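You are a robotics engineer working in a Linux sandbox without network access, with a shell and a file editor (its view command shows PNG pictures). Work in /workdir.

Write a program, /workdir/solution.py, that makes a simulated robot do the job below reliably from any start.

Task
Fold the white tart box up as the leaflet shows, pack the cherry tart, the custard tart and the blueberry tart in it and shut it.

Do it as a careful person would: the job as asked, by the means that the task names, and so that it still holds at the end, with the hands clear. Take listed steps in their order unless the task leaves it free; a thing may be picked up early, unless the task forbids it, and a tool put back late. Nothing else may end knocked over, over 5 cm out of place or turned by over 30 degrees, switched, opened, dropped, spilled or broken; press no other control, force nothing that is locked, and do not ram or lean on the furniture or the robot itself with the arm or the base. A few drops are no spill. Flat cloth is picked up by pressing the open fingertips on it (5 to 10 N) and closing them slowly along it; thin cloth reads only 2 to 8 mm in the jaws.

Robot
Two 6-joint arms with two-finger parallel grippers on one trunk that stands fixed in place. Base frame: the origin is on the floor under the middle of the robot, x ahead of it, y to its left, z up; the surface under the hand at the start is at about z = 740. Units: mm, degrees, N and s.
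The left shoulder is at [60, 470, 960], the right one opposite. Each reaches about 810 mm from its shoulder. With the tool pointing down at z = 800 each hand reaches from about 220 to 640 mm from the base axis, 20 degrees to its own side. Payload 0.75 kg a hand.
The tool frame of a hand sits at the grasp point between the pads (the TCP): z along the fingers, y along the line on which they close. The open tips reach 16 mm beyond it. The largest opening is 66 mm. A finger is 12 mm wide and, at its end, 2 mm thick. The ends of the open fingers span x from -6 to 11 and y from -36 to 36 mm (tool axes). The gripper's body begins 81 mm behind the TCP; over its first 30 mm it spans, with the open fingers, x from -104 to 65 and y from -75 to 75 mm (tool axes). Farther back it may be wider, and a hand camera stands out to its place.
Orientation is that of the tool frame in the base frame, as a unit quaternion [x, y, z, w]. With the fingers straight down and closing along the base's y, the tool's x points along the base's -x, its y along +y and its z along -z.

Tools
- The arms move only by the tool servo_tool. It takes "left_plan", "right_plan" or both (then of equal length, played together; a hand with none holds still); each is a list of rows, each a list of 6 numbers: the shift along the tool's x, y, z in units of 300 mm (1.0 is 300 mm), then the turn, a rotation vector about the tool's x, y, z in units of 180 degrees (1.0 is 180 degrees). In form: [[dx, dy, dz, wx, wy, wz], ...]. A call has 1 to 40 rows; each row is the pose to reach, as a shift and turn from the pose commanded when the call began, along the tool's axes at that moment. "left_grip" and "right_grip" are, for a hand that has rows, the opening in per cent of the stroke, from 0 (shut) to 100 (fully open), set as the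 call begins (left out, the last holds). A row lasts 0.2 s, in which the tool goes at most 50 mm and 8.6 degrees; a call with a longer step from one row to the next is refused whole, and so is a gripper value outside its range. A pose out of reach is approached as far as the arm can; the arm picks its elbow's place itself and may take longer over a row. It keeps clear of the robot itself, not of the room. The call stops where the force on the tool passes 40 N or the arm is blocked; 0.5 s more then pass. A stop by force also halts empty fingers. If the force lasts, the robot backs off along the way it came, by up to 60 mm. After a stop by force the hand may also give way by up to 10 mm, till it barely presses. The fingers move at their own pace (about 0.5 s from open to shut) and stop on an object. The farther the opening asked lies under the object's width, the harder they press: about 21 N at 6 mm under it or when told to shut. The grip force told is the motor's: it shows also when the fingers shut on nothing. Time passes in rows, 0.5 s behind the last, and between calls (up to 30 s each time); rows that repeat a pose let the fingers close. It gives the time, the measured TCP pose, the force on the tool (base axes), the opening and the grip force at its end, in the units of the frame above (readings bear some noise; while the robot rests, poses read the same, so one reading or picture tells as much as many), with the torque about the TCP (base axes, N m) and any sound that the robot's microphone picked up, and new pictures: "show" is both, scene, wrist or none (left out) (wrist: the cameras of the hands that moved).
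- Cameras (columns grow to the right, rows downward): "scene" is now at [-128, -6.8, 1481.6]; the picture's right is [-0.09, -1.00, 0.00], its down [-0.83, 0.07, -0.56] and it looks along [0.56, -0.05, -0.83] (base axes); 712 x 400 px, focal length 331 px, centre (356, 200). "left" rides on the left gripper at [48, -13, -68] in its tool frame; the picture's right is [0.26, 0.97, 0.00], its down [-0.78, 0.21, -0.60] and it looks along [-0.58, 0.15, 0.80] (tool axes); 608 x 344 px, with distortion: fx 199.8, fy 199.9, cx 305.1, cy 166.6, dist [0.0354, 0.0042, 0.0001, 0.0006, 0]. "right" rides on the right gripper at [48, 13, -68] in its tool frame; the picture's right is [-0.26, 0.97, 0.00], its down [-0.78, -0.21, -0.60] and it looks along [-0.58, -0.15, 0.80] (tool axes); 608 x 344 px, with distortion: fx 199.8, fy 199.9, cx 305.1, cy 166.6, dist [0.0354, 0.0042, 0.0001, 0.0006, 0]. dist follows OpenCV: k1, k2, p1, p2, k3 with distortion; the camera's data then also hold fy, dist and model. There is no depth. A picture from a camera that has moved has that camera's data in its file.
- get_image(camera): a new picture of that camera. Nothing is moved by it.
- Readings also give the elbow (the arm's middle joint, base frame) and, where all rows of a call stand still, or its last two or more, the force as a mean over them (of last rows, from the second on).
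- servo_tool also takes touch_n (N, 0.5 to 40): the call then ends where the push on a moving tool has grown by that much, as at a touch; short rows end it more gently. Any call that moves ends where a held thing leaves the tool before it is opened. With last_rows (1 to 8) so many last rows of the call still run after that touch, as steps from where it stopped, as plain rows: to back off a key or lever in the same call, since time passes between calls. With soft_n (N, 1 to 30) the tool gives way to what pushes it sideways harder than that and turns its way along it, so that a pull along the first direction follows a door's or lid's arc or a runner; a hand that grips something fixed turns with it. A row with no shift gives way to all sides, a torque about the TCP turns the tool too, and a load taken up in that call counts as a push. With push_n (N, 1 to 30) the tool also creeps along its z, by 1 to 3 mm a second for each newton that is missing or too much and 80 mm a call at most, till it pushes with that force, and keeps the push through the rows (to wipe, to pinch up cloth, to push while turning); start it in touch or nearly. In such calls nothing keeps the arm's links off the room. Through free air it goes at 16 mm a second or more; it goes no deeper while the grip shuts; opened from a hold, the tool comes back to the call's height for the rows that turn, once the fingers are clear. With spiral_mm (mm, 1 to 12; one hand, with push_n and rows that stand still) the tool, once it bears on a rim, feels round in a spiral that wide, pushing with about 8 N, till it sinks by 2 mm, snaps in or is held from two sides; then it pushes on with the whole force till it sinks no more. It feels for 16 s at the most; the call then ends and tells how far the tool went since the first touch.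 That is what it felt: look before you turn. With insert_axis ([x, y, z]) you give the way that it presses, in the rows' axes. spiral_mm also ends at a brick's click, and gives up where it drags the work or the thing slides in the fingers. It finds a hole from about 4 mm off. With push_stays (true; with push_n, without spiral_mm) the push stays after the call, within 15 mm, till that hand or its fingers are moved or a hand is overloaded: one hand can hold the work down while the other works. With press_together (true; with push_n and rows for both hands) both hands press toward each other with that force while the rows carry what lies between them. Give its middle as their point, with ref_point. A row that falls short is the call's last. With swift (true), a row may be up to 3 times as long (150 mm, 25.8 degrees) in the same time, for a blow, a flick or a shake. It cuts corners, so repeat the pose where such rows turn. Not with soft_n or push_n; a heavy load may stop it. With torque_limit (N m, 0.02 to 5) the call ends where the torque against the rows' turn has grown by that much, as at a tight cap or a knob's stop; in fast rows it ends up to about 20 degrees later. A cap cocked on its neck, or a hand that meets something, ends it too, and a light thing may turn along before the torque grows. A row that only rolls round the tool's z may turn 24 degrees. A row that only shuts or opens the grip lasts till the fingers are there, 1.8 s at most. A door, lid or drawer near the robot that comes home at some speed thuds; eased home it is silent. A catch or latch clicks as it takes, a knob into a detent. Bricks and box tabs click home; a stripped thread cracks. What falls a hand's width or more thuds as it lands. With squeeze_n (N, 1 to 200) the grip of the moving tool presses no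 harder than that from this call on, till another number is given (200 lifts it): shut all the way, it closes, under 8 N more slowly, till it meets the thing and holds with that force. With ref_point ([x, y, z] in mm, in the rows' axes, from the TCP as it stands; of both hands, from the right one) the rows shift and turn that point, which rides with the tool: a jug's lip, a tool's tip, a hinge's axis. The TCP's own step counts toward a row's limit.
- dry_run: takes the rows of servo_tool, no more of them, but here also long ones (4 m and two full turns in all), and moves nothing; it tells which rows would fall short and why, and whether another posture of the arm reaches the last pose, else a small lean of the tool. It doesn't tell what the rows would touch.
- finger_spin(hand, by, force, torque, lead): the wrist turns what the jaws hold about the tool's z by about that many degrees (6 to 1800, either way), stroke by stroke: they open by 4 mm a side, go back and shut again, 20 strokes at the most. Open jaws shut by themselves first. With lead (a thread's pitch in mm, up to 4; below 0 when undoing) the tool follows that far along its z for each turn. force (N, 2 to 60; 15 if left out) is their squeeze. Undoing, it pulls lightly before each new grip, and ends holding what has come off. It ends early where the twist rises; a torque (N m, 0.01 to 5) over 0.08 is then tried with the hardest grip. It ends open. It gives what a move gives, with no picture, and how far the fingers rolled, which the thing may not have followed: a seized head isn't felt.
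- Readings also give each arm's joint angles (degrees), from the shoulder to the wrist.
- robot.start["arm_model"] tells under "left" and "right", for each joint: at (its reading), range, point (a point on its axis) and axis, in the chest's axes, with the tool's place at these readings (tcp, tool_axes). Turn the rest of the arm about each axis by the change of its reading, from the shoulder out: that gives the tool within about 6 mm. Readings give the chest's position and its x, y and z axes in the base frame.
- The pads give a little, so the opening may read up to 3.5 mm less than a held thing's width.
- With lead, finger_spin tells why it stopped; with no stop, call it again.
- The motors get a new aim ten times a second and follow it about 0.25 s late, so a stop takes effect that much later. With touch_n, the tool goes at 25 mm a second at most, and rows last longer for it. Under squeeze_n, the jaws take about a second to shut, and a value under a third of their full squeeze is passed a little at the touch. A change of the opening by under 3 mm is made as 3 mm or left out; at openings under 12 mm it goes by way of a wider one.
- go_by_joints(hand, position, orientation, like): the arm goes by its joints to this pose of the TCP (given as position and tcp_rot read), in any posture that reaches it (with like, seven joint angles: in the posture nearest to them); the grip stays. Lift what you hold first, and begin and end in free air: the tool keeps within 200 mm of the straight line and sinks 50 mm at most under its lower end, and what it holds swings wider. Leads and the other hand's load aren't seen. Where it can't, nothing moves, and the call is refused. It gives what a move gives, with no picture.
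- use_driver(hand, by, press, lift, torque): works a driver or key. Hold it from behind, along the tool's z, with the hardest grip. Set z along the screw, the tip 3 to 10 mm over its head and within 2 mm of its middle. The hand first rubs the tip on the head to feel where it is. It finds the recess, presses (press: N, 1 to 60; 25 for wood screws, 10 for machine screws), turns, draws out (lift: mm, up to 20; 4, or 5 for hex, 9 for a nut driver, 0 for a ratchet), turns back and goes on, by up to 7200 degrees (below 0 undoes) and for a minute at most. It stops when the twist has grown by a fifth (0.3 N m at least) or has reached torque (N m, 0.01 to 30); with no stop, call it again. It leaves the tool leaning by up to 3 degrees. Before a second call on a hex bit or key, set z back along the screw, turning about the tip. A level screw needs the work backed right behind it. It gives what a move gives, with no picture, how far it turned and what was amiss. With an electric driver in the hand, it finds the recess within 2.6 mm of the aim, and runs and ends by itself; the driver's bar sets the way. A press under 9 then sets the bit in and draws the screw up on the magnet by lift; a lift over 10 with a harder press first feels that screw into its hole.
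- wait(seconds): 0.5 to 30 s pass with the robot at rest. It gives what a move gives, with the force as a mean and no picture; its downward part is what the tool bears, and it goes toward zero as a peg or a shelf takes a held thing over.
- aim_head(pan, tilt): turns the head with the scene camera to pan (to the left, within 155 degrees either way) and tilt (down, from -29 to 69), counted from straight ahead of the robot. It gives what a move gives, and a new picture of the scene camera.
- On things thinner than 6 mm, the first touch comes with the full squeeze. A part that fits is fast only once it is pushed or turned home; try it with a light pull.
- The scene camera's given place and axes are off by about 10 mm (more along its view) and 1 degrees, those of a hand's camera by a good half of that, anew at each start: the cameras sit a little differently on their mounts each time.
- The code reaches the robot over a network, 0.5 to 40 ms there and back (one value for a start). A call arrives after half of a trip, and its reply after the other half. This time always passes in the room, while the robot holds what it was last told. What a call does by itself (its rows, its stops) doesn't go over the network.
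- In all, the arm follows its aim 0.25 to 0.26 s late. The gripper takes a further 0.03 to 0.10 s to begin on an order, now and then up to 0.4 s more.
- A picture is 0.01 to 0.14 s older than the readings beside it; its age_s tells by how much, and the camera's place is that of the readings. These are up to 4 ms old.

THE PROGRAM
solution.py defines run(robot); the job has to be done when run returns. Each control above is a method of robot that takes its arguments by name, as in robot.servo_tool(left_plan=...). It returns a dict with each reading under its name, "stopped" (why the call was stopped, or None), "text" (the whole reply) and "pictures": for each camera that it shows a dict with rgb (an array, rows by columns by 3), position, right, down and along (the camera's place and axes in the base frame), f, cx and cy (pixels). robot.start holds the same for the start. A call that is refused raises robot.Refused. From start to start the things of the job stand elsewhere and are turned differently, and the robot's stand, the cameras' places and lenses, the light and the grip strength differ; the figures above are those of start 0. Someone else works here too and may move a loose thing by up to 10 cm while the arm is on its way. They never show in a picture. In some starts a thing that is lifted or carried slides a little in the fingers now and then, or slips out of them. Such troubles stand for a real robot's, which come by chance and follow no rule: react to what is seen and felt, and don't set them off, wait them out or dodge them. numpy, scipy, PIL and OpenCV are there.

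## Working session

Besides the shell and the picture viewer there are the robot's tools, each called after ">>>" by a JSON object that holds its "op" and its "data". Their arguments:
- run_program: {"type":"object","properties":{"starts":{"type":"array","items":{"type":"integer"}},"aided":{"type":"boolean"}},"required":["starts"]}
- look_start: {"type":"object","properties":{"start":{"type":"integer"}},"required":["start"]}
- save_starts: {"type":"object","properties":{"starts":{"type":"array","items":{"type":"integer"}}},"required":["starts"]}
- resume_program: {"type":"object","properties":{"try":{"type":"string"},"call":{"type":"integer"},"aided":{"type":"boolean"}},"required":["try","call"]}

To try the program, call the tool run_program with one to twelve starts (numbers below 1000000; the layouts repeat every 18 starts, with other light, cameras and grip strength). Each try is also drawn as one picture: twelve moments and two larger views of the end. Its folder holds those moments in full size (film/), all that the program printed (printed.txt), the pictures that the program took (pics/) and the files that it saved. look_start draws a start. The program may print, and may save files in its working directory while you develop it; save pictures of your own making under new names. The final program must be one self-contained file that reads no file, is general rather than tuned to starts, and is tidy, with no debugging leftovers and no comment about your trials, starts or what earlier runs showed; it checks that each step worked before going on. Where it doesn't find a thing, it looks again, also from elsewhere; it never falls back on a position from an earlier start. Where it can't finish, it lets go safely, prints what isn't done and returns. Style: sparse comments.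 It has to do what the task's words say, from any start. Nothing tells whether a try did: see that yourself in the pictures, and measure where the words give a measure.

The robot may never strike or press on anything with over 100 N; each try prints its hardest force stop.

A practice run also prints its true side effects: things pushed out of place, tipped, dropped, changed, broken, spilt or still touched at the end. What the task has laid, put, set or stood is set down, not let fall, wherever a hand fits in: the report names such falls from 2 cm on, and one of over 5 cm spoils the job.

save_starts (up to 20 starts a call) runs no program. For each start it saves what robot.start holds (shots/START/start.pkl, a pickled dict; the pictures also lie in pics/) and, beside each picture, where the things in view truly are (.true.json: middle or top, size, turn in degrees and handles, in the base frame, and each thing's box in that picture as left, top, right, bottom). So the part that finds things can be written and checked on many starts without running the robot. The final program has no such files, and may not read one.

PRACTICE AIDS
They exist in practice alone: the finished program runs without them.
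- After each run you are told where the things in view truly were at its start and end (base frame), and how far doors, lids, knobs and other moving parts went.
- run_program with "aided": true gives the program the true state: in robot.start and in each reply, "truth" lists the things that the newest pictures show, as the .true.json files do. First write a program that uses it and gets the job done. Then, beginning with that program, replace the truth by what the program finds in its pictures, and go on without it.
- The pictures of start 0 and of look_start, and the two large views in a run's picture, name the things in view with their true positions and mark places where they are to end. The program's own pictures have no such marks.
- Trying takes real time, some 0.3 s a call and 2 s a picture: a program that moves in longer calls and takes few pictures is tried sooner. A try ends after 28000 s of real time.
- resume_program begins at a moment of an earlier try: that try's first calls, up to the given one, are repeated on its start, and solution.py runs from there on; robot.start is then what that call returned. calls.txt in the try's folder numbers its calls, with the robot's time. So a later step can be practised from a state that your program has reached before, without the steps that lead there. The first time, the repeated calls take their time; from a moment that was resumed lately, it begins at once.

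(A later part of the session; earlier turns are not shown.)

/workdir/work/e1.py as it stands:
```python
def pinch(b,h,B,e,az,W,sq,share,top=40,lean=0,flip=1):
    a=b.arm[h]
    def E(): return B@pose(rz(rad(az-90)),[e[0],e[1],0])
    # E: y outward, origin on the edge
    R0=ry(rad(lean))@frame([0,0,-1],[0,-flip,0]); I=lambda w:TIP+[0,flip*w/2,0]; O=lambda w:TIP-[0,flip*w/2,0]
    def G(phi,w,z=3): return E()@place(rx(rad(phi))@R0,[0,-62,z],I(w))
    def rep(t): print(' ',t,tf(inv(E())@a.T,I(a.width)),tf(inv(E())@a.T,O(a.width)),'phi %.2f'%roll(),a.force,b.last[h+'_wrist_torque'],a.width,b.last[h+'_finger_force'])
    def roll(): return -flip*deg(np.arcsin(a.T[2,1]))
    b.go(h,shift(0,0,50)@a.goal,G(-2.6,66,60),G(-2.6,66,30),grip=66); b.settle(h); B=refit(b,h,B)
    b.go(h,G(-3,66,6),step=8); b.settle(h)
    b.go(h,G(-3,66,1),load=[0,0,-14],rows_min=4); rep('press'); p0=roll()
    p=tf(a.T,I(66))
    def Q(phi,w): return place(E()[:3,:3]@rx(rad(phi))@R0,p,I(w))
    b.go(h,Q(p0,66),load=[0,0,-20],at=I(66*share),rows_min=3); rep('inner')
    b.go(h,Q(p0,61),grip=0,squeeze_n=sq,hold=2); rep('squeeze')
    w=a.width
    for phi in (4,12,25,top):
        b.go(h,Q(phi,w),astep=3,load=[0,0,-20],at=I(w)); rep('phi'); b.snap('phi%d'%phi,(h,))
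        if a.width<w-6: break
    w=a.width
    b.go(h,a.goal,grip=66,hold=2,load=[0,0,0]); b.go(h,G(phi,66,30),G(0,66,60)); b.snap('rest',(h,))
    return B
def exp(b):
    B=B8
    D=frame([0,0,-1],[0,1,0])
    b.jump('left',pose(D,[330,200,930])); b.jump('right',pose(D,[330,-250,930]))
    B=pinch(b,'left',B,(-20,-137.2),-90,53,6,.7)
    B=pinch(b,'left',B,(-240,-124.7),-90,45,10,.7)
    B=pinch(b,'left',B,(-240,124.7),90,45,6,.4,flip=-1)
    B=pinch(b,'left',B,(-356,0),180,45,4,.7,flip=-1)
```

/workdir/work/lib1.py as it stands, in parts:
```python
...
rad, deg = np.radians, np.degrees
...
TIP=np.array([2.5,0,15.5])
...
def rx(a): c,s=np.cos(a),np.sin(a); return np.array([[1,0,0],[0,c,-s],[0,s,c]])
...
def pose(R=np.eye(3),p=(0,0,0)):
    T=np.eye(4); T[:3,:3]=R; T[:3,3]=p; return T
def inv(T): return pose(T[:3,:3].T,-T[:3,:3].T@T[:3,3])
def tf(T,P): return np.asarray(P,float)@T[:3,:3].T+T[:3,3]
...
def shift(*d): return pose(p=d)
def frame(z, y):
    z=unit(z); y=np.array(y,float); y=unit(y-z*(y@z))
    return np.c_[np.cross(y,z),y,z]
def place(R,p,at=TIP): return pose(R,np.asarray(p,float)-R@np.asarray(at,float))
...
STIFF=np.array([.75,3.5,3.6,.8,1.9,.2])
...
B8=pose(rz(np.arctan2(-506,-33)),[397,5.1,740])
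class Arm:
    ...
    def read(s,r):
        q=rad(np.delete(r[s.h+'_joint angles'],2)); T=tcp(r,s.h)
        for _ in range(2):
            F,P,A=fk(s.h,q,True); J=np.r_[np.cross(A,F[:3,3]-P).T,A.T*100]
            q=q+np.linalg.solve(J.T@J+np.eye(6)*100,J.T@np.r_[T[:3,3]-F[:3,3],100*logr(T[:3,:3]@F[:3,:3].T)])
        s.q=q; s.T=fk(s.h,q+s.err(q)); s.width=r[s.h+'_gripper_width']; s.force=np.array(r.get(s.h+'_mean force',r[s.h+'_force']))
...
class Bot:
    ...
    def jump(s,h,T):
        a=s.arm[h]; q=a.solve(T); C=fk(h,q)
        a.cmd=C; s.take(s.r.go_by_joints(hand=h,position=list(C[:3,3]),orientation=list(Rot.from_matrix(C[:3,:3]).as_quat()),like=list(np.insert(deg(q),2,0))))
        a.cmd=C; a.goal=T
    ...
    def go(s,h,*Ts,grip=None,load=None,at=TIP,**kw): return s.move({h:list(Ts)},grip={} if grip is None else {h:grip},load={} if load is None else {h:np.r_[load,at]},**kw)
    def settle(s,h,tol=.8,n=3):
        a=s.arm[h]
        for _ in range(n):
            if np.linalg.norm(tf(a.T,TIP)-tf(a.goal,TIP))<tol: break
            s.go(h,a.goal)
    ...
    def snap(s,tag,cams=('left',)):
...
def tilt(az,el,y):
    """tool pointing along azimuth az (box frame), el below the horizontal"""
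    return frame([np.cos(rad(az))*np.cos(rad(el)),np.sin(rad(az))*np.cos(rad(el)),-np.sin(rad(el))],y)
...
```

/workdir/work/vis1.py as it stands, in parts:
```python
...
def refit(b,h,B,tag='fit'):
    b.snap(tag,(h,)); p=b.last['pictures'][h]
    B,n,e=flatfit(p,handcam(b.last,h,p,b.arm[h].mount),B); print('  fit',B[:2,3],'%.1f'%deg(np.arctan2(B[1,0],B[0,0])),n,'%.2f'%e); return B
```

>>> {"op": "run_program", "data": {"starts": [8], "aided": true}}

```text
start 8: the program ran to its end; ended at 83 s after 79 calls; force stops 1, the hardest at 49 N; side effects: none; picture: runs/018_start8/film.png
truly, at the start (base frame, mm): white tart box middle [397.0, 5.0, 741.0], turned -4.0 degrees; cherry tart middle [278.0, -252.0, 751.0], turned 103.0 degrees; white tart box inside top [397.0, 6.0, 743.0], turned -4.0 degrees; custard tart middle [487.0, -296.0, 751.0], turned 114.0 degrees; blueberry tart middle [589.0, -265.0, 751.0], turned 117.0 degrees; white tart box left side middle [286.0, 12.0, 741.0], turned to -0.0 degrees (shut 90.0, open 0.0); white tart box left back ear middle [294.0, 127.0, 741.0], turned to 0.0 degrees (shut 90.0, open 0.0); white tart box left front ear middle [279.0, -103.0, 741.0], turned to -0.0 degrees (shut 90.0, open 0.0); white tart box back wall middle [404.0, 120.0, 741.0], turned to -0.0 degrees (shut 90.0, open 0.0); white tart box inner wall middle [385.0, -170.0, 741.0], turned to -0.0 degrees (shut 90.0, open 0.0); white tart box front wall middle [389.0, -111.0, 741.0], turned to -0.0 degrees (shut 90.0, open 0.0); white tart box wall top middle [387.0, -141.0, 741.0], turned to -0.0 degrees (shut 90.0, open 0.0); white tart box left lid wing middle [312.0, 240.0, 741.0], turned to 0.0 degrees (shut 90.0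, open 0.0); white tart box right side middle [507.0, -3.0, 741.0], turned to -0.0 degrees (shut 90.0, open 0.0); white tart box lid middle [411.0, 230.0, 741.0], turned to 0.0 degrees (shut 90.0, open 0.0); white tart box right back ear middle [514.0, 112.0, 741.0], turned to 0.0 degrees (shut 90.0, open 0.0)
truly, at the end (base frame, mm): white tart box middle [401.0, 0.0, 742.0], turned -3.0 degrees; cherry tart middle [278.0, -252.0, 751.0], turned 103.0 degrees; white tart box inside top [401.0, 1.0, 743.0], turned -3.0 degrees; custard tart middle [487.0, -296.0, 751.0], turned 114.0 degrees; blueberry tart middle [589.0, -265.0, 751.0], turned 117.0 degrees; white tart box lid flap middle [419.0, 331.0, 742.0], turned to 0.3 degrees (shut 90.0, open 0.0); white tart box lid middle [413.0, 226.0, 741.0], turned to 0.0 degrees (shut 90.0, open 0.0); white tart box left lid wing middle [315.0, 235.0, 749.0], turned to 20.5 degrees (shut 90.0, open 0.0); white tart box right lid wing middle [513.0, 224.0, 742.0], turned to 0.1 degrees (shut 90.0, open 0.0); white tart box inner wall middle [391.0, -175.0, 742.0], turned to 0.0 degrees (shut 90.0, open 0.0); white tart box wall top middle [393.0, -146.0, 742.0], turned to 0.0 degrees (shut 90.0, open 0.0); white tart box back wall middle [407.0, 115.0, 742.0], turned to -0.0 degrees (shut 90.0, open 0.0); white tart box left front ear middle [285.0, -109.0, 750.0], turned to 0.0 degrees (shut 90.0, open 0.0); white tart box front wall middle [394.0, -116.0, 742.0], turned to 0.0 degrees (shut 90.0, open 0.0); white tart box left back ear middle [298.0, 121.0, 750.0], turned to 0.0 degrees (shut 90.0, open 0.0); white tart box right back ear middle [517.0, 108.0, 742.0], turned to 0.0 degrees (shut 90.0, open 0.0)
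truly, parts that move: white tart box left side turns from 90 (shut) to 0 (open) degrees: -0 at the start, -0 to 44.2 on the way, 17.7 at the end; white tart box left back ear turns from 90 (shut) to 0 (open) degrees: 0 at the start, 0 to 0 on the way, 0 at the end; white tart box left front ear turns from 90 (shut) to 0 (open) degrees: -0 at the start, -0 to -0 on the way, 0 at the end; white tart box back wall turns from 90 (shut) to 0 (open) degrees: -0 at the start, -0.1 to -0 on the way, -0 at the end; white tart box inner wall turns from 90 (shut) to 0 (open) degrees: -0 at the start, -0 to -0 on the way, 0 at the end; white tart box front wall turns from 90 (shut) to 0 (open) degrees: -0 at the start, -0 to -0 on the way, 0 at the end; white tart box wall top turns from 90 (shut) to 0 (open) degrees: -0 at the start, -0 to -0 on the way, 0 at the end; white tart box left lid wing turns from 90 (shut) to 0 (open) degrees: 0 at the start, 0 to 50.1 on the way, 20.5 at the end
.9] [ 0.3  4.5 -2.7] phi -3.14 [ 4.5 -2.6 22.9] [0.24, 0.77, -0.01] 64.8 0.1
  squeeze [  0.5 -54.4  -0.2] [ 0.5 -1.1 -2.6] phi -2.59 [-3.4  0.5 26.9] [0.04, -0.72, 0.06] 53.4 8.2
  phi [  0.8 -54.8  -0.1] [ 0.8 -1.9  4.4] phi 4.87 [-6.2  2.1 27.3] [0.1, -0.89, 0.03] 53.1 9.2
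# 26 phi4 [398.0, 2.0, 742.0] -3.0 0 llw=9.1 ls=17.7
  phi [  0.8 -54.6   0. ] [ 0.8 -3.4 11.4] phi 12.52 [-3.5  2.6 27.5] [0.07, -0.87, 0.01] 52.5 9.6
# 27 phi12 [398.0, 2.0, 742.0] -3.0 0 llw=18.4 ls=17.7
  phi [  1.  -54.7   0.7] [ 1.1 -8.7 22.7] phi 25.58 [-4.8  1.  26.3] [0.04, -0.59, 0.01] 51.0 8.9
# 28 phi25 [398.0, 2.0, 742.0] -3.0 0 llw=34.1 ls=17.7
  phi [  1.5 -52.6   1. ] [  1.7 -16.8  31.7] phi 40.65 [-5.   2.4 26.3] [0.09, -0.29, 0.03] 47.1 6.6
# 29 phi40 [398.0, 2.0, 742.0] -3.0 0 llw=50.0 ls=17.7
  NOTE ['stopped in row 1 (left hand): the force on the tool passed its limit at 49 N (the readings are from after the stop); the commanded pose is now the mea']
STOPPED stopped in row 1 (left hand): the force on the tool passed its limit at 49 N (the readings are from after the stop); the commanded pose is now the measured one
# 31 rest [399.0, 1.0, 742.0] -4.0 0 llw=20.5 ls=17.7
# 35 fit [399.0, 1.0, 742.0] -4.0 0 llw=20.5
  fit [400.7   1.8] -93.2 156 0.30
  press [ -0.3 -60.8   0.7] [-0.3  3.9 -2.5] phi -2.81 [-4.4  1.9 22.9] [0.04, -0.51, 0.04] 64.8 0.1
  inner [ -0.3 -60.7   0.6] [-0.3  4.  -2.6] phi -2.81 [-3.6  0.5 22.6] [0.07, -0.56, 0.09] 64.8 0.0
  squeeze [ -0.5 -59.3   0.4] [-0.6  1.3 -1.9] phi -2.16 [ 5.8 -2.6 13.9] [0.02, 0.48, -0.02] 60.6 4.1
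  phi [ -0.3 -59.3   0.7] [-0.4  0.8  5.7] phi 4.79 [ 7.1 -4.2 11.5] [0.02, 0.55, 0.05] 60.3 7.3
# 43 phi4 [400.0, 1.0, 742.0] -4.0 0 llw=20.5 rlw=9.7
  phi [ -0.1 -54.7   0.4] [  0.2 -22.7   6.9] phi 11.42 [-4.6  1.1 16.8] [0.09, 0.39, 0.01] 32.7 0.8
# 44 phi12 [402.0, 2.0, 742.0] -4.0 0 llw=20.5
# 46 rest [399.0, 2.0, 742.0] -3.0 0 llw=20.5
# 50 fit [399.0, 2.0, 742.0] -3.0 0 llw=20.5
  fit [401.    3.2] -92.4 57 0.31
  press [  0.4 -62.2   0.5] [ 0.6  3.1 -3.1] phi -3.18 [-1.3  0.  24.8] [0.95, 0.33, -0.01] 65.4 0.0
  inner [  0.1 -62.1   0.1] [ 0.4  3.2 -3.2] phi -2.94 [-3.6  1.1 28.7] [0.96, 0.1, 0.11] 65.4 0.1
  squeeze [  0.1 -57.4  -0.2] [ 0.5  2.9 -3. ] phi -2.71 [-4.2  4.4 28.6] [-0.21, -0.04, -0.11] 60.3 3.5
  phi [  0.1 -57.4   0. ] [  0.1 -11.6   3.4] phi 4.29 [-1.4 -0.2 22.8] [-0.59, 0.01, 0.02] 45.9 0.0
# 58 phi4 [399.0, 4.0, 742.0] -3.0 0 llw=20.5 lf=0.3
# 60 rest [401.0, 0.0, 742.0] -3.0 0 llw=20.5 lf=0.3
```

```bash
cd /workdir; head -22 runs/018_start8/printed.txt
```

```text
# 6 fit [397.0, 5.0, 741.0] -4.0 0 
  fit [392.8   7.8] -93.1 81 0.15
  press [  1.8 -62.2   0.8] [ 1.7  3.7 -2.5] phi -2.89 [-0.8  3.7 24.1] [0.2, 0.81, -0.12] 66.0 0.1
  inner [  2.6 -61.4   0.3] [ 1.8  3.9 -2.7] phi -2.63 [ 4.1 -7.1 17.1] [0.2, 0.52, 0.07] 65.4 0.1
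  squeeze [  2.6 -58.2   0.1] [ 2.7 -3.4 -2.7] phi -2.88 [-1.7  0.7 25.5] [0.0, -0.66, 0.0] 54.9 10.0
  phi [  2.7 -58.4   0.3] [ 2.9 -3.9  4.2] phi 4.11 [-1.9  2.9 26.5] [-0.02, -0.91, 0.04] 54.6 6.0
# 12 phi4 [394.0, 4.0, 741.0] -4.0 0 ls=7.3
  phi [  3.  -58.5   0.6] [ 3.4 -5.4 11.8] phi 11.94 [-3.5  3.1 26.2] [0.01, -0.93, 0.03] 54.3 5.4
# 13 phi12 [394.0, 4.0, 741.0] -4.0 0 ls=15.4
  phi [  3.5 -58.4   0.9] [ 3.9 -9.6 23.3] phi 24.70 [-3.6  4.7 27.7] [0.01, -0.8, 0.02] 53.7 6.4
# 14 phi25 [394.0, 4.0, 741.0] -4.0 0 ls=28.5
  phi [  4.1 -58.5   1.4] [  4.4 -18.1  34.9] phi 39.65 [-1.4  1.4 28.3] [0.07, -0.42, -0.19] 52.5 5.8
# 15 phi40 [394.0, 4.0, 741.0] -4.0 0 ls=44.2
# 17 rest [398.0, 2.0, 742.0] -3.0 0 ls=17.7
# 21 fit [398.0, 2.0, 742.0] -3.0 0 ls=17.7
  fit [398.6   1.3] -93.6 168 0.46
  press [  0.4 -60.8   0.9] [ 0.3  4.5 -2.6] phi -3.07 [-0.2  1.7 23.1] [0.17, 0.82, -0.05] 65.4 0.1
  inner [  0.3 -60.2   0.9] [ 0.3  4.5 -2.7] phi -3.14 [ 4.5 -2.6 22.9] [0.24, 0.77, -0.01] 64.8 0.1
  squeeze [  0.5 -54.4  -0.2] [ 0.5 -1.1 -2.6] phi -2.59 [-3.4  0.5 26.9] [0.04, -0.72, 0.06] 53.4 8.2
  phi [  0.8 -54.8  -0.1] [ 0.8 -1.9  4.4] phi 4.87 [-6.2  2.1 27.3] [0.1, -0.89, 0.03] 53.1 9.2
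# 26 phi4 [398.0, 2.0, 742.0] -3.0 0 llw=9.1 ls=17.7
  phi [  0.8 -54.6   0. ] [ 0.8 -3.4 11.4] phi 12.52 [-3.5  2.6 27.5] [0.07, -0.87, 0.01] 52.5 9.6
```

```bash
cd /workdir
python3 - <<'EOF'
s=open('work/e1.py').read()
s=s[:s.index('def exp(b)')].replace("def rep(t): print(","def rep(t): 0 and print(").replace("b.go(h,a.goal,grip=66,hold=2,load=[0,0,0]); b.go(h,G(phi,66,30),G(0,66,60))","b.go(h,shift(0,0,3)@a.goal,load=[0,0,0],rows_min=2); b.go(h,G(phi,66,15),G(phi,66,30),G(0,66,60),grip=66)")
s+='''def exp(b):
    B=B8
    D=frame([0,0,-1],[0,1,0])
    b.jump('left',pose(D,[330,200,930])); b.jump('right',pose(D,[330,-250,930]))
    B=pinch(b,'left',B,(-20,-137.2),-90,53,7,.7)
    h='left'; a=b.arm[h]; B=refit(b,h,B)
    H=B@place(tilt(0,60,[0,1,0]),[-55,15,3])
    b.jump(h,shift(0,0,80)@H); b.go(h,shift(0,0,5)@H); b.settle(h); b.go(h,H,load=[0,0,-15],rows_min=4); print(a.force)
    h='right'; a=b.arm[h]
    def W(Y,z): return B@place(rx(rad(6))@frame([0,0,-1],[0,-1,0]),[60,Y,z],TIP+[0,33,0])
    def P(th,R): return W(-84-R*np.cos(rad(th))-2*np.sin(rad(th)),1.5+R*np.sin(rad(th))-2*np.cos(rad(th)))
    b.jump(h,W(-142,110)); b.go(h,W(-142,50),grip=66); B=refit(b,h,B)
    b.go(h,W(-142,5)); b.settle(h)
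    b.go(h,W(-131,5),W(-112,22),W(-90,36),step=5); b.snap('90',(h,'left'))
    for th in (130,150,165,180):
        b.go(h,*[P(t,42) for t in range(90,th+1,5)],step=8,free=th<160); print(tf(inv(B)@a.T,TIP+[0,33,0]),a.force); b.snap('push%d'%th,(h,'left'))
        if th==180:
            b.go(h,a.goal,load=[0,0,-8],rows_min=3); print(tf(inv(B)@a.T,TIP+[0,33,0]),a.force); b.snap('flat',(h,'left')); b.go(h,a.goal,load=[0,0,0])
        b.go(h,*[P(t,42) for t in range(th,89,-10)],W(-112,36),step=8); b.snap('back',(h,'left'))
    b.snap('end',('scene',))
'''
open('work/e1.py','w').write(s)
EOF
cat work/lib1.py work/vis1.py work/e1.py > solution.py
```

```text
(no output)
```

>>> {"op": "run_program", "data": {"starts": [8], "aided": true}}

```text
start 8: the program ran to its end; ended at 70 s after 68 calls; force stops 0; side effects: tart box is still touched; picture: runs/019_start8/film.png
truly, at the start (base frame, mm): white tart box middle [397.0, 5.0, 741.0], turned -4.0 degrees; cherry tart middle [278.0, -252.0, 751.0], turned 103.0 degrees; white tart box inside top [397.0, 6.0, 743.0], turned -4.0 degrees; custard tart middle [487.0, -296.0, 751.0], turned 114.0 degrees; blueberry tart middle [589.0, -265.0, 751.0], turned 117.0 degrees; white tart box left side middle [286.0, 12.0, 741.0], turned to -0.0 degrees (shut 90.0, open 0.0); white tart box left back ear middle [294.0, 127.0, 741.0], turned to 0.0 degrees (shut 90.0, open 0.0); white tart box left front ear middle [279.0, -103.0, 741.0], turned to -0.0 degrees (shut 90.0, open 0.0); white tart box back wall middle [404.0, 120.0, 741.0], turned to -0.0 degrees (shut 90.0, open 0.0); white tart box inner wall middle [385.0, -170.0, 741.0], turned to -0.0 degrees (shut 90.0, open 0.0); white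 tart box front wall middle [389.0, -111.0, 741.0], turned to -0.0 degrees (shut 90.0, open 0.0); white tart box wall top middle [387.0, -141.0, 741.0], turned to -0.0 degrees (shut 90.0, open 0.0); white tart box left lid wing middle [312.0, 240.0, 741.0], turned to 0.0 degrees (shut 90.0, open 0.0); white tart box right side middle [507.0, -3.0, 741.0], turned to -0.0 degrees (shut 90.0, open 0.0); white tart box lid middle [411.0, 230.0, 741.0], turned to 0.0 degrees (shut 90.0, open 0.0); white tart box right back ear middle [514.0, 112.0, 741.0], turned to 0.0 degrees (shut 90.0, open 0.0)
truly, at the end (base frame, mm): white tart box middle [399.0, 4.0, 741.0], turned -3.0 degrees; cherry tart middle [278.0, -252.0, 751.0], turned 103.0 degrees; white tart box inside top [399.0, 5.0, 743.0], turned -3.0 degrees; custard tart middle [487.0, -296.0, 751.0], turned 114.0 degrees; blueberry tart middle [589.0, -265.0, 751.0], turned 117.0 degrees; white tart box back wall middle [406.0, 119.0, 741.0], turned to 0.0 degrees (shut 90.0, open 0.0); white tart box left side middle [316.0, 9.0, 768.0], turned to 91.2 degrees (shut 90.0, open 0.0); white tart box left front ear middle [290.0, -98.0, 768.0], turned to -39.7 degrees (shut 90.0, open 0.0); white tart box right back ear middle [516.0, 112.0, 742.0], turned to 0.0 degrees (shut 90.0, open 0.0); white tart box right side middle [509.0, -3.0, 742.0], turned to 0.0 degrees (shut 90.0, open 0.0); white tart box front wall middle [392.0, -112.0, 742.0], turned to 0.0 degrees (shut 90.0, open 0.0); white tart box left back ear middle [304.0, 118.0, 768.0], turned to -39.7 degrees (shut 90.0, open 0.0); white tart box wall top middle [390.0, -142.0, 742.0], turned to -0.0 degrees (shut 90.0, open 0.0); white tart box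 inner wall middle [388.0, -171.0, 742.0], turned to -0.0 degrees (shut 90.0, open 0.0); white tart box lid middle [413.0, 229.0, 742.0], turned to -0.0 degrees (shut 90.0, open 0.0); white tart box right lid wing middle [513.0, 227.0, 742.0], turned to 0.0 degrees (shut 90.0, open 0.0)
truly, parts that move: white tart box left side turns from 90 (shut) to 0 (open) degrees: -0 at the start, -0 to 160.8 on the way, 91.2 at the end; white tart box left back ear turns from 90 (shut) to 0 (open) degrees: 0 at the start, -77.6 to 0 on the way, -39.7 at the end; white tart box left front ear turns from 90 (shut) to 0 (open) degrees: -0 at the start, -77.6 to -0 on the way, -39.7 at the end; white tart box back wall turns from 90 (shut) to 0 (open) degrees: -0 at the start, -0 to -0 on the way, 0 at the end; white tart box inner wall turns from 90 (shut) to 0 (open) degrees: -0 at the start, -0 to -0 on the way, -0 at the end; white tart box front wall turns from 90 (shut) to 0 (open) degrees: -0 at the start, -0 to -0 on the way, 0 at the end; white tart box wall top turns from 90 (shut) to 0 (open) degrees: -0 at the start, -0 to -0 on the way, -0 at the end; white tart box left lid wing turns from 90 (shut) to 0 (open) degrees: 0 at the start, 0 to 0 on the way, 0 at the end
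# 6 fit [397.0, 5.0, 741.0] -4.0 0 
  fit [395.1   6.8] -94.0 89 0.44
# 11 phi4 [395.0, 5.0, 741.0] -4.0 0 ls=7.3
# 12 phi12 [395.0, 5.0, 741.0] -4.0 0 ls=16.4
# 13 phi25 [395.0, 5.0, 741.0] -4.0 0 ls=30.4
# 14 phi40 [395.0, 5.0, 741.0] -4.0 0 ls=46.7
  NOTE ['stopped in row 2 (left hand): the held thing left the tool; the commanded pose is now the measured one']
STOPPED stopped in row 2 (left hand): the held thing left the tool; the commanded pose is now the measured one
# 16 rest [395.0, 5.0, 742.0] -4.0 0 ls=18.9
# 16 fit [395.0, 5.0, 742.0] -4.0 0 ls=18.9
  fit [396.3   5.6] -94.3 79 0.16
[-6.7  8.6 28.9]
# 24 fit [396.0, 5.0, 741.0] -4.0 0 ls=18.9
  fit [397.7  10. ] -93.4 137 0.27
# 29 90 [396.0, 4.0, 741.0] -4.0 0 ls=62.5
[ 58.6 -64.2  34.2] [-6.8 -3.   0.5]
# 30 push130 [397.0, 4.0, 741.0] -3.0 0 ls=122.1
# 31 back [397.0, 4.0, 741.0] -3.0 0 ls=61.6
[ 59.7 -50.4  29.4] [-9.3 -8.5  9.5]
# 32 push150 [398.0, 3.0, 741.0] -3.0 0 lbe=-9.3 lfe=-9.3 ls=139.9
# 33 back [398.0, 3.0, 741.0] -3.0 0 lbe=-0.6 lfe=-0.6 ls=72.4
[ 59.8 -48.2  24.4] [-13.1 -13.2  21.6]
# 34 push165 [398.0, 3.0, 741.0] -3.0 0 lbe=-26.1 lfe=-26.1 ls=146.8
# 35 back [398.0, 3.0, 741.0] -3.0 0 lbe=-12.0 lfe=-12.0 ls=80.0
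[ 59.9 -43.6  16. ] [-11.6 -11.1  22.7]
# 36 push180 [399.0, 3.0, 741.0] -3.0 0 lbe=-71.5 lfe=-71.5 ls=159.8
[ 59.5 -43.2  15.2] [-7.  -7.5 22.4]
# 37 flat [399.0, 4.0, 741.0] -3.0 0 lbe=-77.3 lfe=-77.3 ls=160.8
# 39 back [399.0, 4.0, 741.0] -3.0 0 lbe=-39.7 lfe=-39.7 ls=91.2
# 39 end [399.0, 4.0, 741.0] -3.0 0 lbe=-39.7 lfe=-39.7 ls=91.2
```

```bash
cd /workdir
python3 - <<'EOF'
s=open('work/e1.py').read()
s=s[:s.index('    for th in (130,150')]
s+='''    for th,t in ((110,0),(110,0),(110,0),(110,10),(110,30),(110,90),(135,0),(135,30)):
        b.go(h,*[P(t,42) for t in range(90,th+1,5)],step=8); b.snap('push%d'%th,(h,))
        for k in range(0,t,30): b.r.wait(seconds=min(t,30))
        if t: b.snap('held %d'%t,(h,))
        b.go(h,*[P(t,42) for t in range(th,89,-10)],W(-118,36),step=8); b.snap('back',(h,))
    b.r.wait(seconds=30); b.snap('later',(h,))
'''
open('work/e1.py','w').write(s)
EOF
cat work/lib1.py work/vis1.py work/e1.py > solution.py
```

```text
(no output)
```

>>> {"op": "run_program", "data": {"starts": [8], "aided": true}}

```text
start 8: the program ran to its end; ended at 272 s after 81 calls; force stops 0; side effects: tart box is still touched; picture: runs/020_start8/film.png
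truly, at the start (base frame, mm): white tart box middle [397.0, 5.0, 741.0], turned -4.0 degrees; cherry tart middle [278.0, -252.0, 751.0], turned 103.0 degrees; white tart box inside top [397.0, 6.0, 743.0], turned -4.0 degrees; custard tart middle [487.0, -296.0, 751.0], turned 114.0 degrees; blueberry tart middle [589.0, -265.0, 751.0], turned 117.0 degrees; white tart box left side middle [286.0, 12.0, 741.0], turned to -0.0 degrees (shut 90.0, open 0.0); white tart box left back ear middle [294.0, 127.0, 741.0], turned to 0.0 degrees (shut 90.0, open 0.0); white tart box left front ear middle [279.0, -103.0, 741.0], turned to -0.0 degrees (shut 90.0, open 0.0); white tart box back wall middle [404.0, 120.0, 741.0], turned to -0.0 degrees (shut 90.0, open 0.0); white tart box inner wall middle [385.0, -170.0, 741.0], turned to -0.0 degrees (shut 90.0, open 0.0); white tart box front wall middle [389.0, -111.0, 741.0], turned to -0.0 degrees (shut 90.0, open 0.0); white tart box wall top middle [387.0, -141.0, 741.0], turned to -0.0 degrees (shut 90.0, open 0.0); white tart box left lid wing middle [312.0, 240.0, 741.0], turned to 0.0 degrees (shut 90.0, open 0.0); white tart box right side middle [507.0, -3.0, 741.0], turned to -0.0 degrees (shut 90.0, open 0.0); white tart box lid middle [411.0, 230.0, 741.0], turned to 0.0 degrees (shut 90.0, open 0.0); white tart box right back ear middle [514.0, 112.0, 741.0], turned to 0.0 degrees (shut 90.0, open 0.0)
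truly, at the end (base frame, mm): white tart box middle [401.0, 4.0, 741.0], turned -3.0 degrees; cherry tart middle [278.0, -252.0, 751.0], turned 103.0 degrees; white tart box inside top [401.0, 5.0, 743.0], turned -3.0 degrees; custard tart middle [487.0, -296.0, 751.0], turned 114.0 degrees; blueberry tart middle [589.0, -265.0, 751.0], turned 117.0 degrees; white tart box back wall middle [406.0, 119.0, 741.0], turned to 0.0 degrees (shut 90.0, open 0.0); white tart box left side middle [312.0, 8.0, 768.0], turned to 79.2 degrees (shut 90.0, open 0.0); white tart box left front ear middle [306.0, -107.0, 768.0], turned to -0.2 degrees (shut 90.0, open 0.0); white tart box right back ear middle [517.0, 113.0, 742.0], turned to 0.0 degrees (shut 90.0, open 0.0); white tart box right side middle [511.0, -2.0, 741.0], turned to 0.0 degrees (shut 90.0, open 0.0); white tart box left back ear middle [317.0, 123.0, 768.0], turned to -0.2 degrees (shut 90.0, open 0.0); white tart box front wall middle [395.0, -112.0, 741.0], turned to -0.0 degrees (shut 90.0, open 0.0); white tart box wall top middle [393.0, -142.0, 741.0], turned to -0.0 degrees (shut 90.0, open 0.0); white tart box inner wall middle [392.0, -171.0, 741.0], turned to 0.0 degrees (shut 90.0, open 0.0); white tart box lid middle [412.0, 230.0, 741.0], turned to -0.0 degrees (shut 90.0, open 0.0); white tart box right lid wing middle [512.0, 228.0, 741.0], turned to 0.0 degrees (shut 90.0, open 0.0)
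truly, parts that move: white tart box left side turns from 90 (shut) to 0 (open) degrees: -0 at the start, -0 to 133.3 on the way, 79.2 at the end; white tart box left back ear turns from 90 (shut) to 0 (open) degrees: 0 at the start, -0.2 to 0 on the way, -0.2 at the end; white tart box left front ear turns from 90 (shut) to 0 (open) degrees: -0 at the start, -0.2 to -0 on the way, -0.2 at the end; white tart box back wall turns from 90 (shut) to 0 (open) degrees: -0 at the start, -0 to -0 on the way, 0 at the end; white tart box inner wall turns from 90 (shut) to 0 (open) degrees: -0 at the start, -0 to -0 on the way, 0 at the end; white tart box front wall turns from 90 (shut) to 0 (open) degrees: -0 at the start, -0 to -0 on the way, -0 at the end; white tart box wall top turns from 90 (shut) to 0 (open) degrees: -0 at the start, -0 to -0 on the way, -0 at the end; white tart box left lid wing turns from 90 (shut) to 0 (open) degrees: 0 at the start, 0 to 0 on the way, 0 at the end
# 6 fit [397.0, 5.0, 741.0] -4.0 0 
  fit [395.3   5.3] -94.0 86 0.27
# 11 phi4 [395.0, 5.0, 741.0] -4.0 0 ls=7.3
# 12 phi12 [395.0, 5.0, 741.0] -4.0 0 ls=15.6
# 13 phi25 [395.0, 5.0, 741.0] -4.0 0 ls=29.8
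# 14 phi40 [395.0, 5.0, 741.0] -4.0 0 ls=46.0
  NOTE ['stopped in row 2 (left hand): the held thing left the tool; the commanded pose is now the measured one']
STOPPED stopped in row 2 (left hand): the held thing left the tool; the commanded pose is now the measured one
# 16 rest [395.0, 5.0, 742.0] -4.0 0 ls=19.1
# 16 fit [395.0, 5.0, 742.0] -4.0 0 ls=19.1
  fit [396.5   5. ] -94.5 78 0.20
[-3.9  5.  27.1]
# 24 fit [395.0, 5.0, 741.0] -4.0 0 ls=19.1
  fit [397.1   8.8] -93.4 135 0.27
# 27 90 [396.0, 4.0, 741.0] -4.0 0 ls=64.0
# 28 push110 [398.0, 4.0, 741.0] -3.0 0 ls=98.9
# 29 back [398.0, 4.0, 741.0] -3.0 0 ls=48.6
# 30 push110 [398.0, 4.0, 741.0] -3.0 0 ls=105.5
# 31 back [398.0, 3.0, 741.0] -3.0 0 ls=53.2
# 32 push110 [398.0, 3.0, 741.0] -3.0 0 ls=106.9
# 33 back [398.0, 3.0, 741.0] -3.0 0 ls=56.3
# 34 push110 [398.0, 3.0, 741.0] -3.0 0 ls=106.6
# 34 held 10 [399.0, 3.0, 741.0] -3.0 0 ls=108.4
# 35 back [399.0, 3.0, 741.0] -3.0 0 ls=63.2
# 36 push110 [399.0, 3.0, 741.0] -3.0 0 ls=108.2
# 36 held 30 [399.0, 3.0, 741.0] -3.0 0 ls=110.7
# 37 back [399.0, 3.0, 741.0] -3.0 0 ls=65.0
# 38 push110 [399.0, 3.0, 741.0] -3.0 0 ls=106.5
# 38 held 90 [400.0, 4.0, 741.0] -3.0 0 ls=110.2
# 39 back [400.0, 4.0, 741.0] -3.0 0 ls=65.0
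# 40 push135 [400.0, 4.0, 741.0] -3.0 0 ls=130.9
# 41 back [400.0, 4.0, 741.0] -3.0 0 ls=69.8
# 42 push135 [400.0, 4.0, 741.0] -3.0 0 ls=129.9
# 42 held 30 [401.0, 4.0, 741.0] -3.0 0 ls=133.3
# 43 back [401.0, 4.0, 741.0] -3.0 0 lbe=-0.2 lfe=-0.2 ls=79.2
# 43 later [401.0, 4.0, 741.0] -3.0 0 lbe=-0.2 lfe=-0.2 ls=79.2
```

```bash
cd /workdir
python3 - <<'EOF'
import pickle,cv2,numpy as np
L=pickle.load(open('runs/020_start8/log.pkl','rb'))
ims=[L[16]['pictures']['left']['rgb'],L[24]['pictures']['right']['rgb'],L[43]['pictures']['right']['rgb']]
L2=pickle.load(open('runs/019_start8/log.pkl','rb'))
ims.append(L2[39]['pictures']['left']['rgb'])
s=L2[39]['pictures']['scene']['rgb']; print(s.shape,L2[39]['pictures']['scene']['f'])
ims.append(cv2.resize(s[110:282,180:484],None,fx=2,fy=2,interpolation=cv2.INTER_CUBIC))
L3=pickle.load(open('runs/014_start8/log.pkl','rb')); ims.append(L3[50]['pictures']['right']['rgb'])
cv2.imwrite('work/a.png',np.vstack([np.hstack(ims[i:i+2]) for i in (0,2,4)])[:,:,::-1])
EOF
```

```text
(400, 712, 3) 327.1
```

View /workdir/work/a.png

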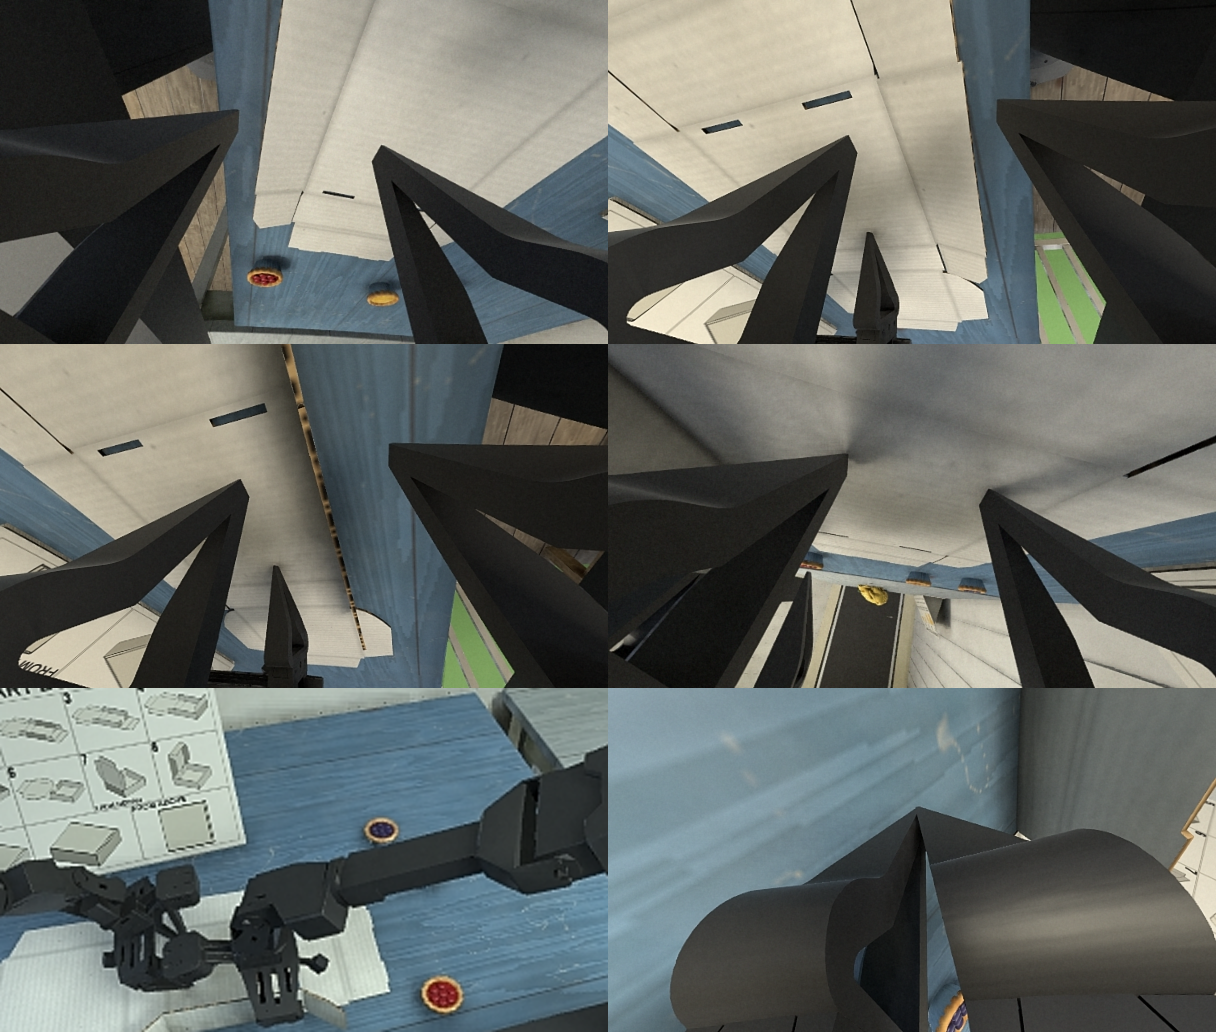

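```bash
cd /workdir; ls; ls work; wc -l work/*.py
```

```text
pics
runs
shots
solution.py
start0
work
a.png
b.png
c.png
e1.py
fit5.pkl
fit5b.pkl
geo.py
kin.py
lib0.py
lib1.py
m0.png
m1.png
m2.png
map.py
rect.png
show.py
t1.py
t2.py
t3.py
t4.py
t5.py
t6.py
t7.py
vis0.py
vis1.py
zoom.py
   42 work/e1.py
   20 work/geo.py
   13 work/kin.py
   66 work/lib0.py
  183 work/lib1.py
   21 work/map.py
   17 work/show.py
   25 work/t1.py
   66 work/t2.py
   29 work/t3.py
    7 work/t4.py
   15 work/t5.py
   17 work/t6.py
   32 work/t7.py
   54 work/vis0.py
   45 work/vis1.py
    6 work/zoom.py
  658 total
```

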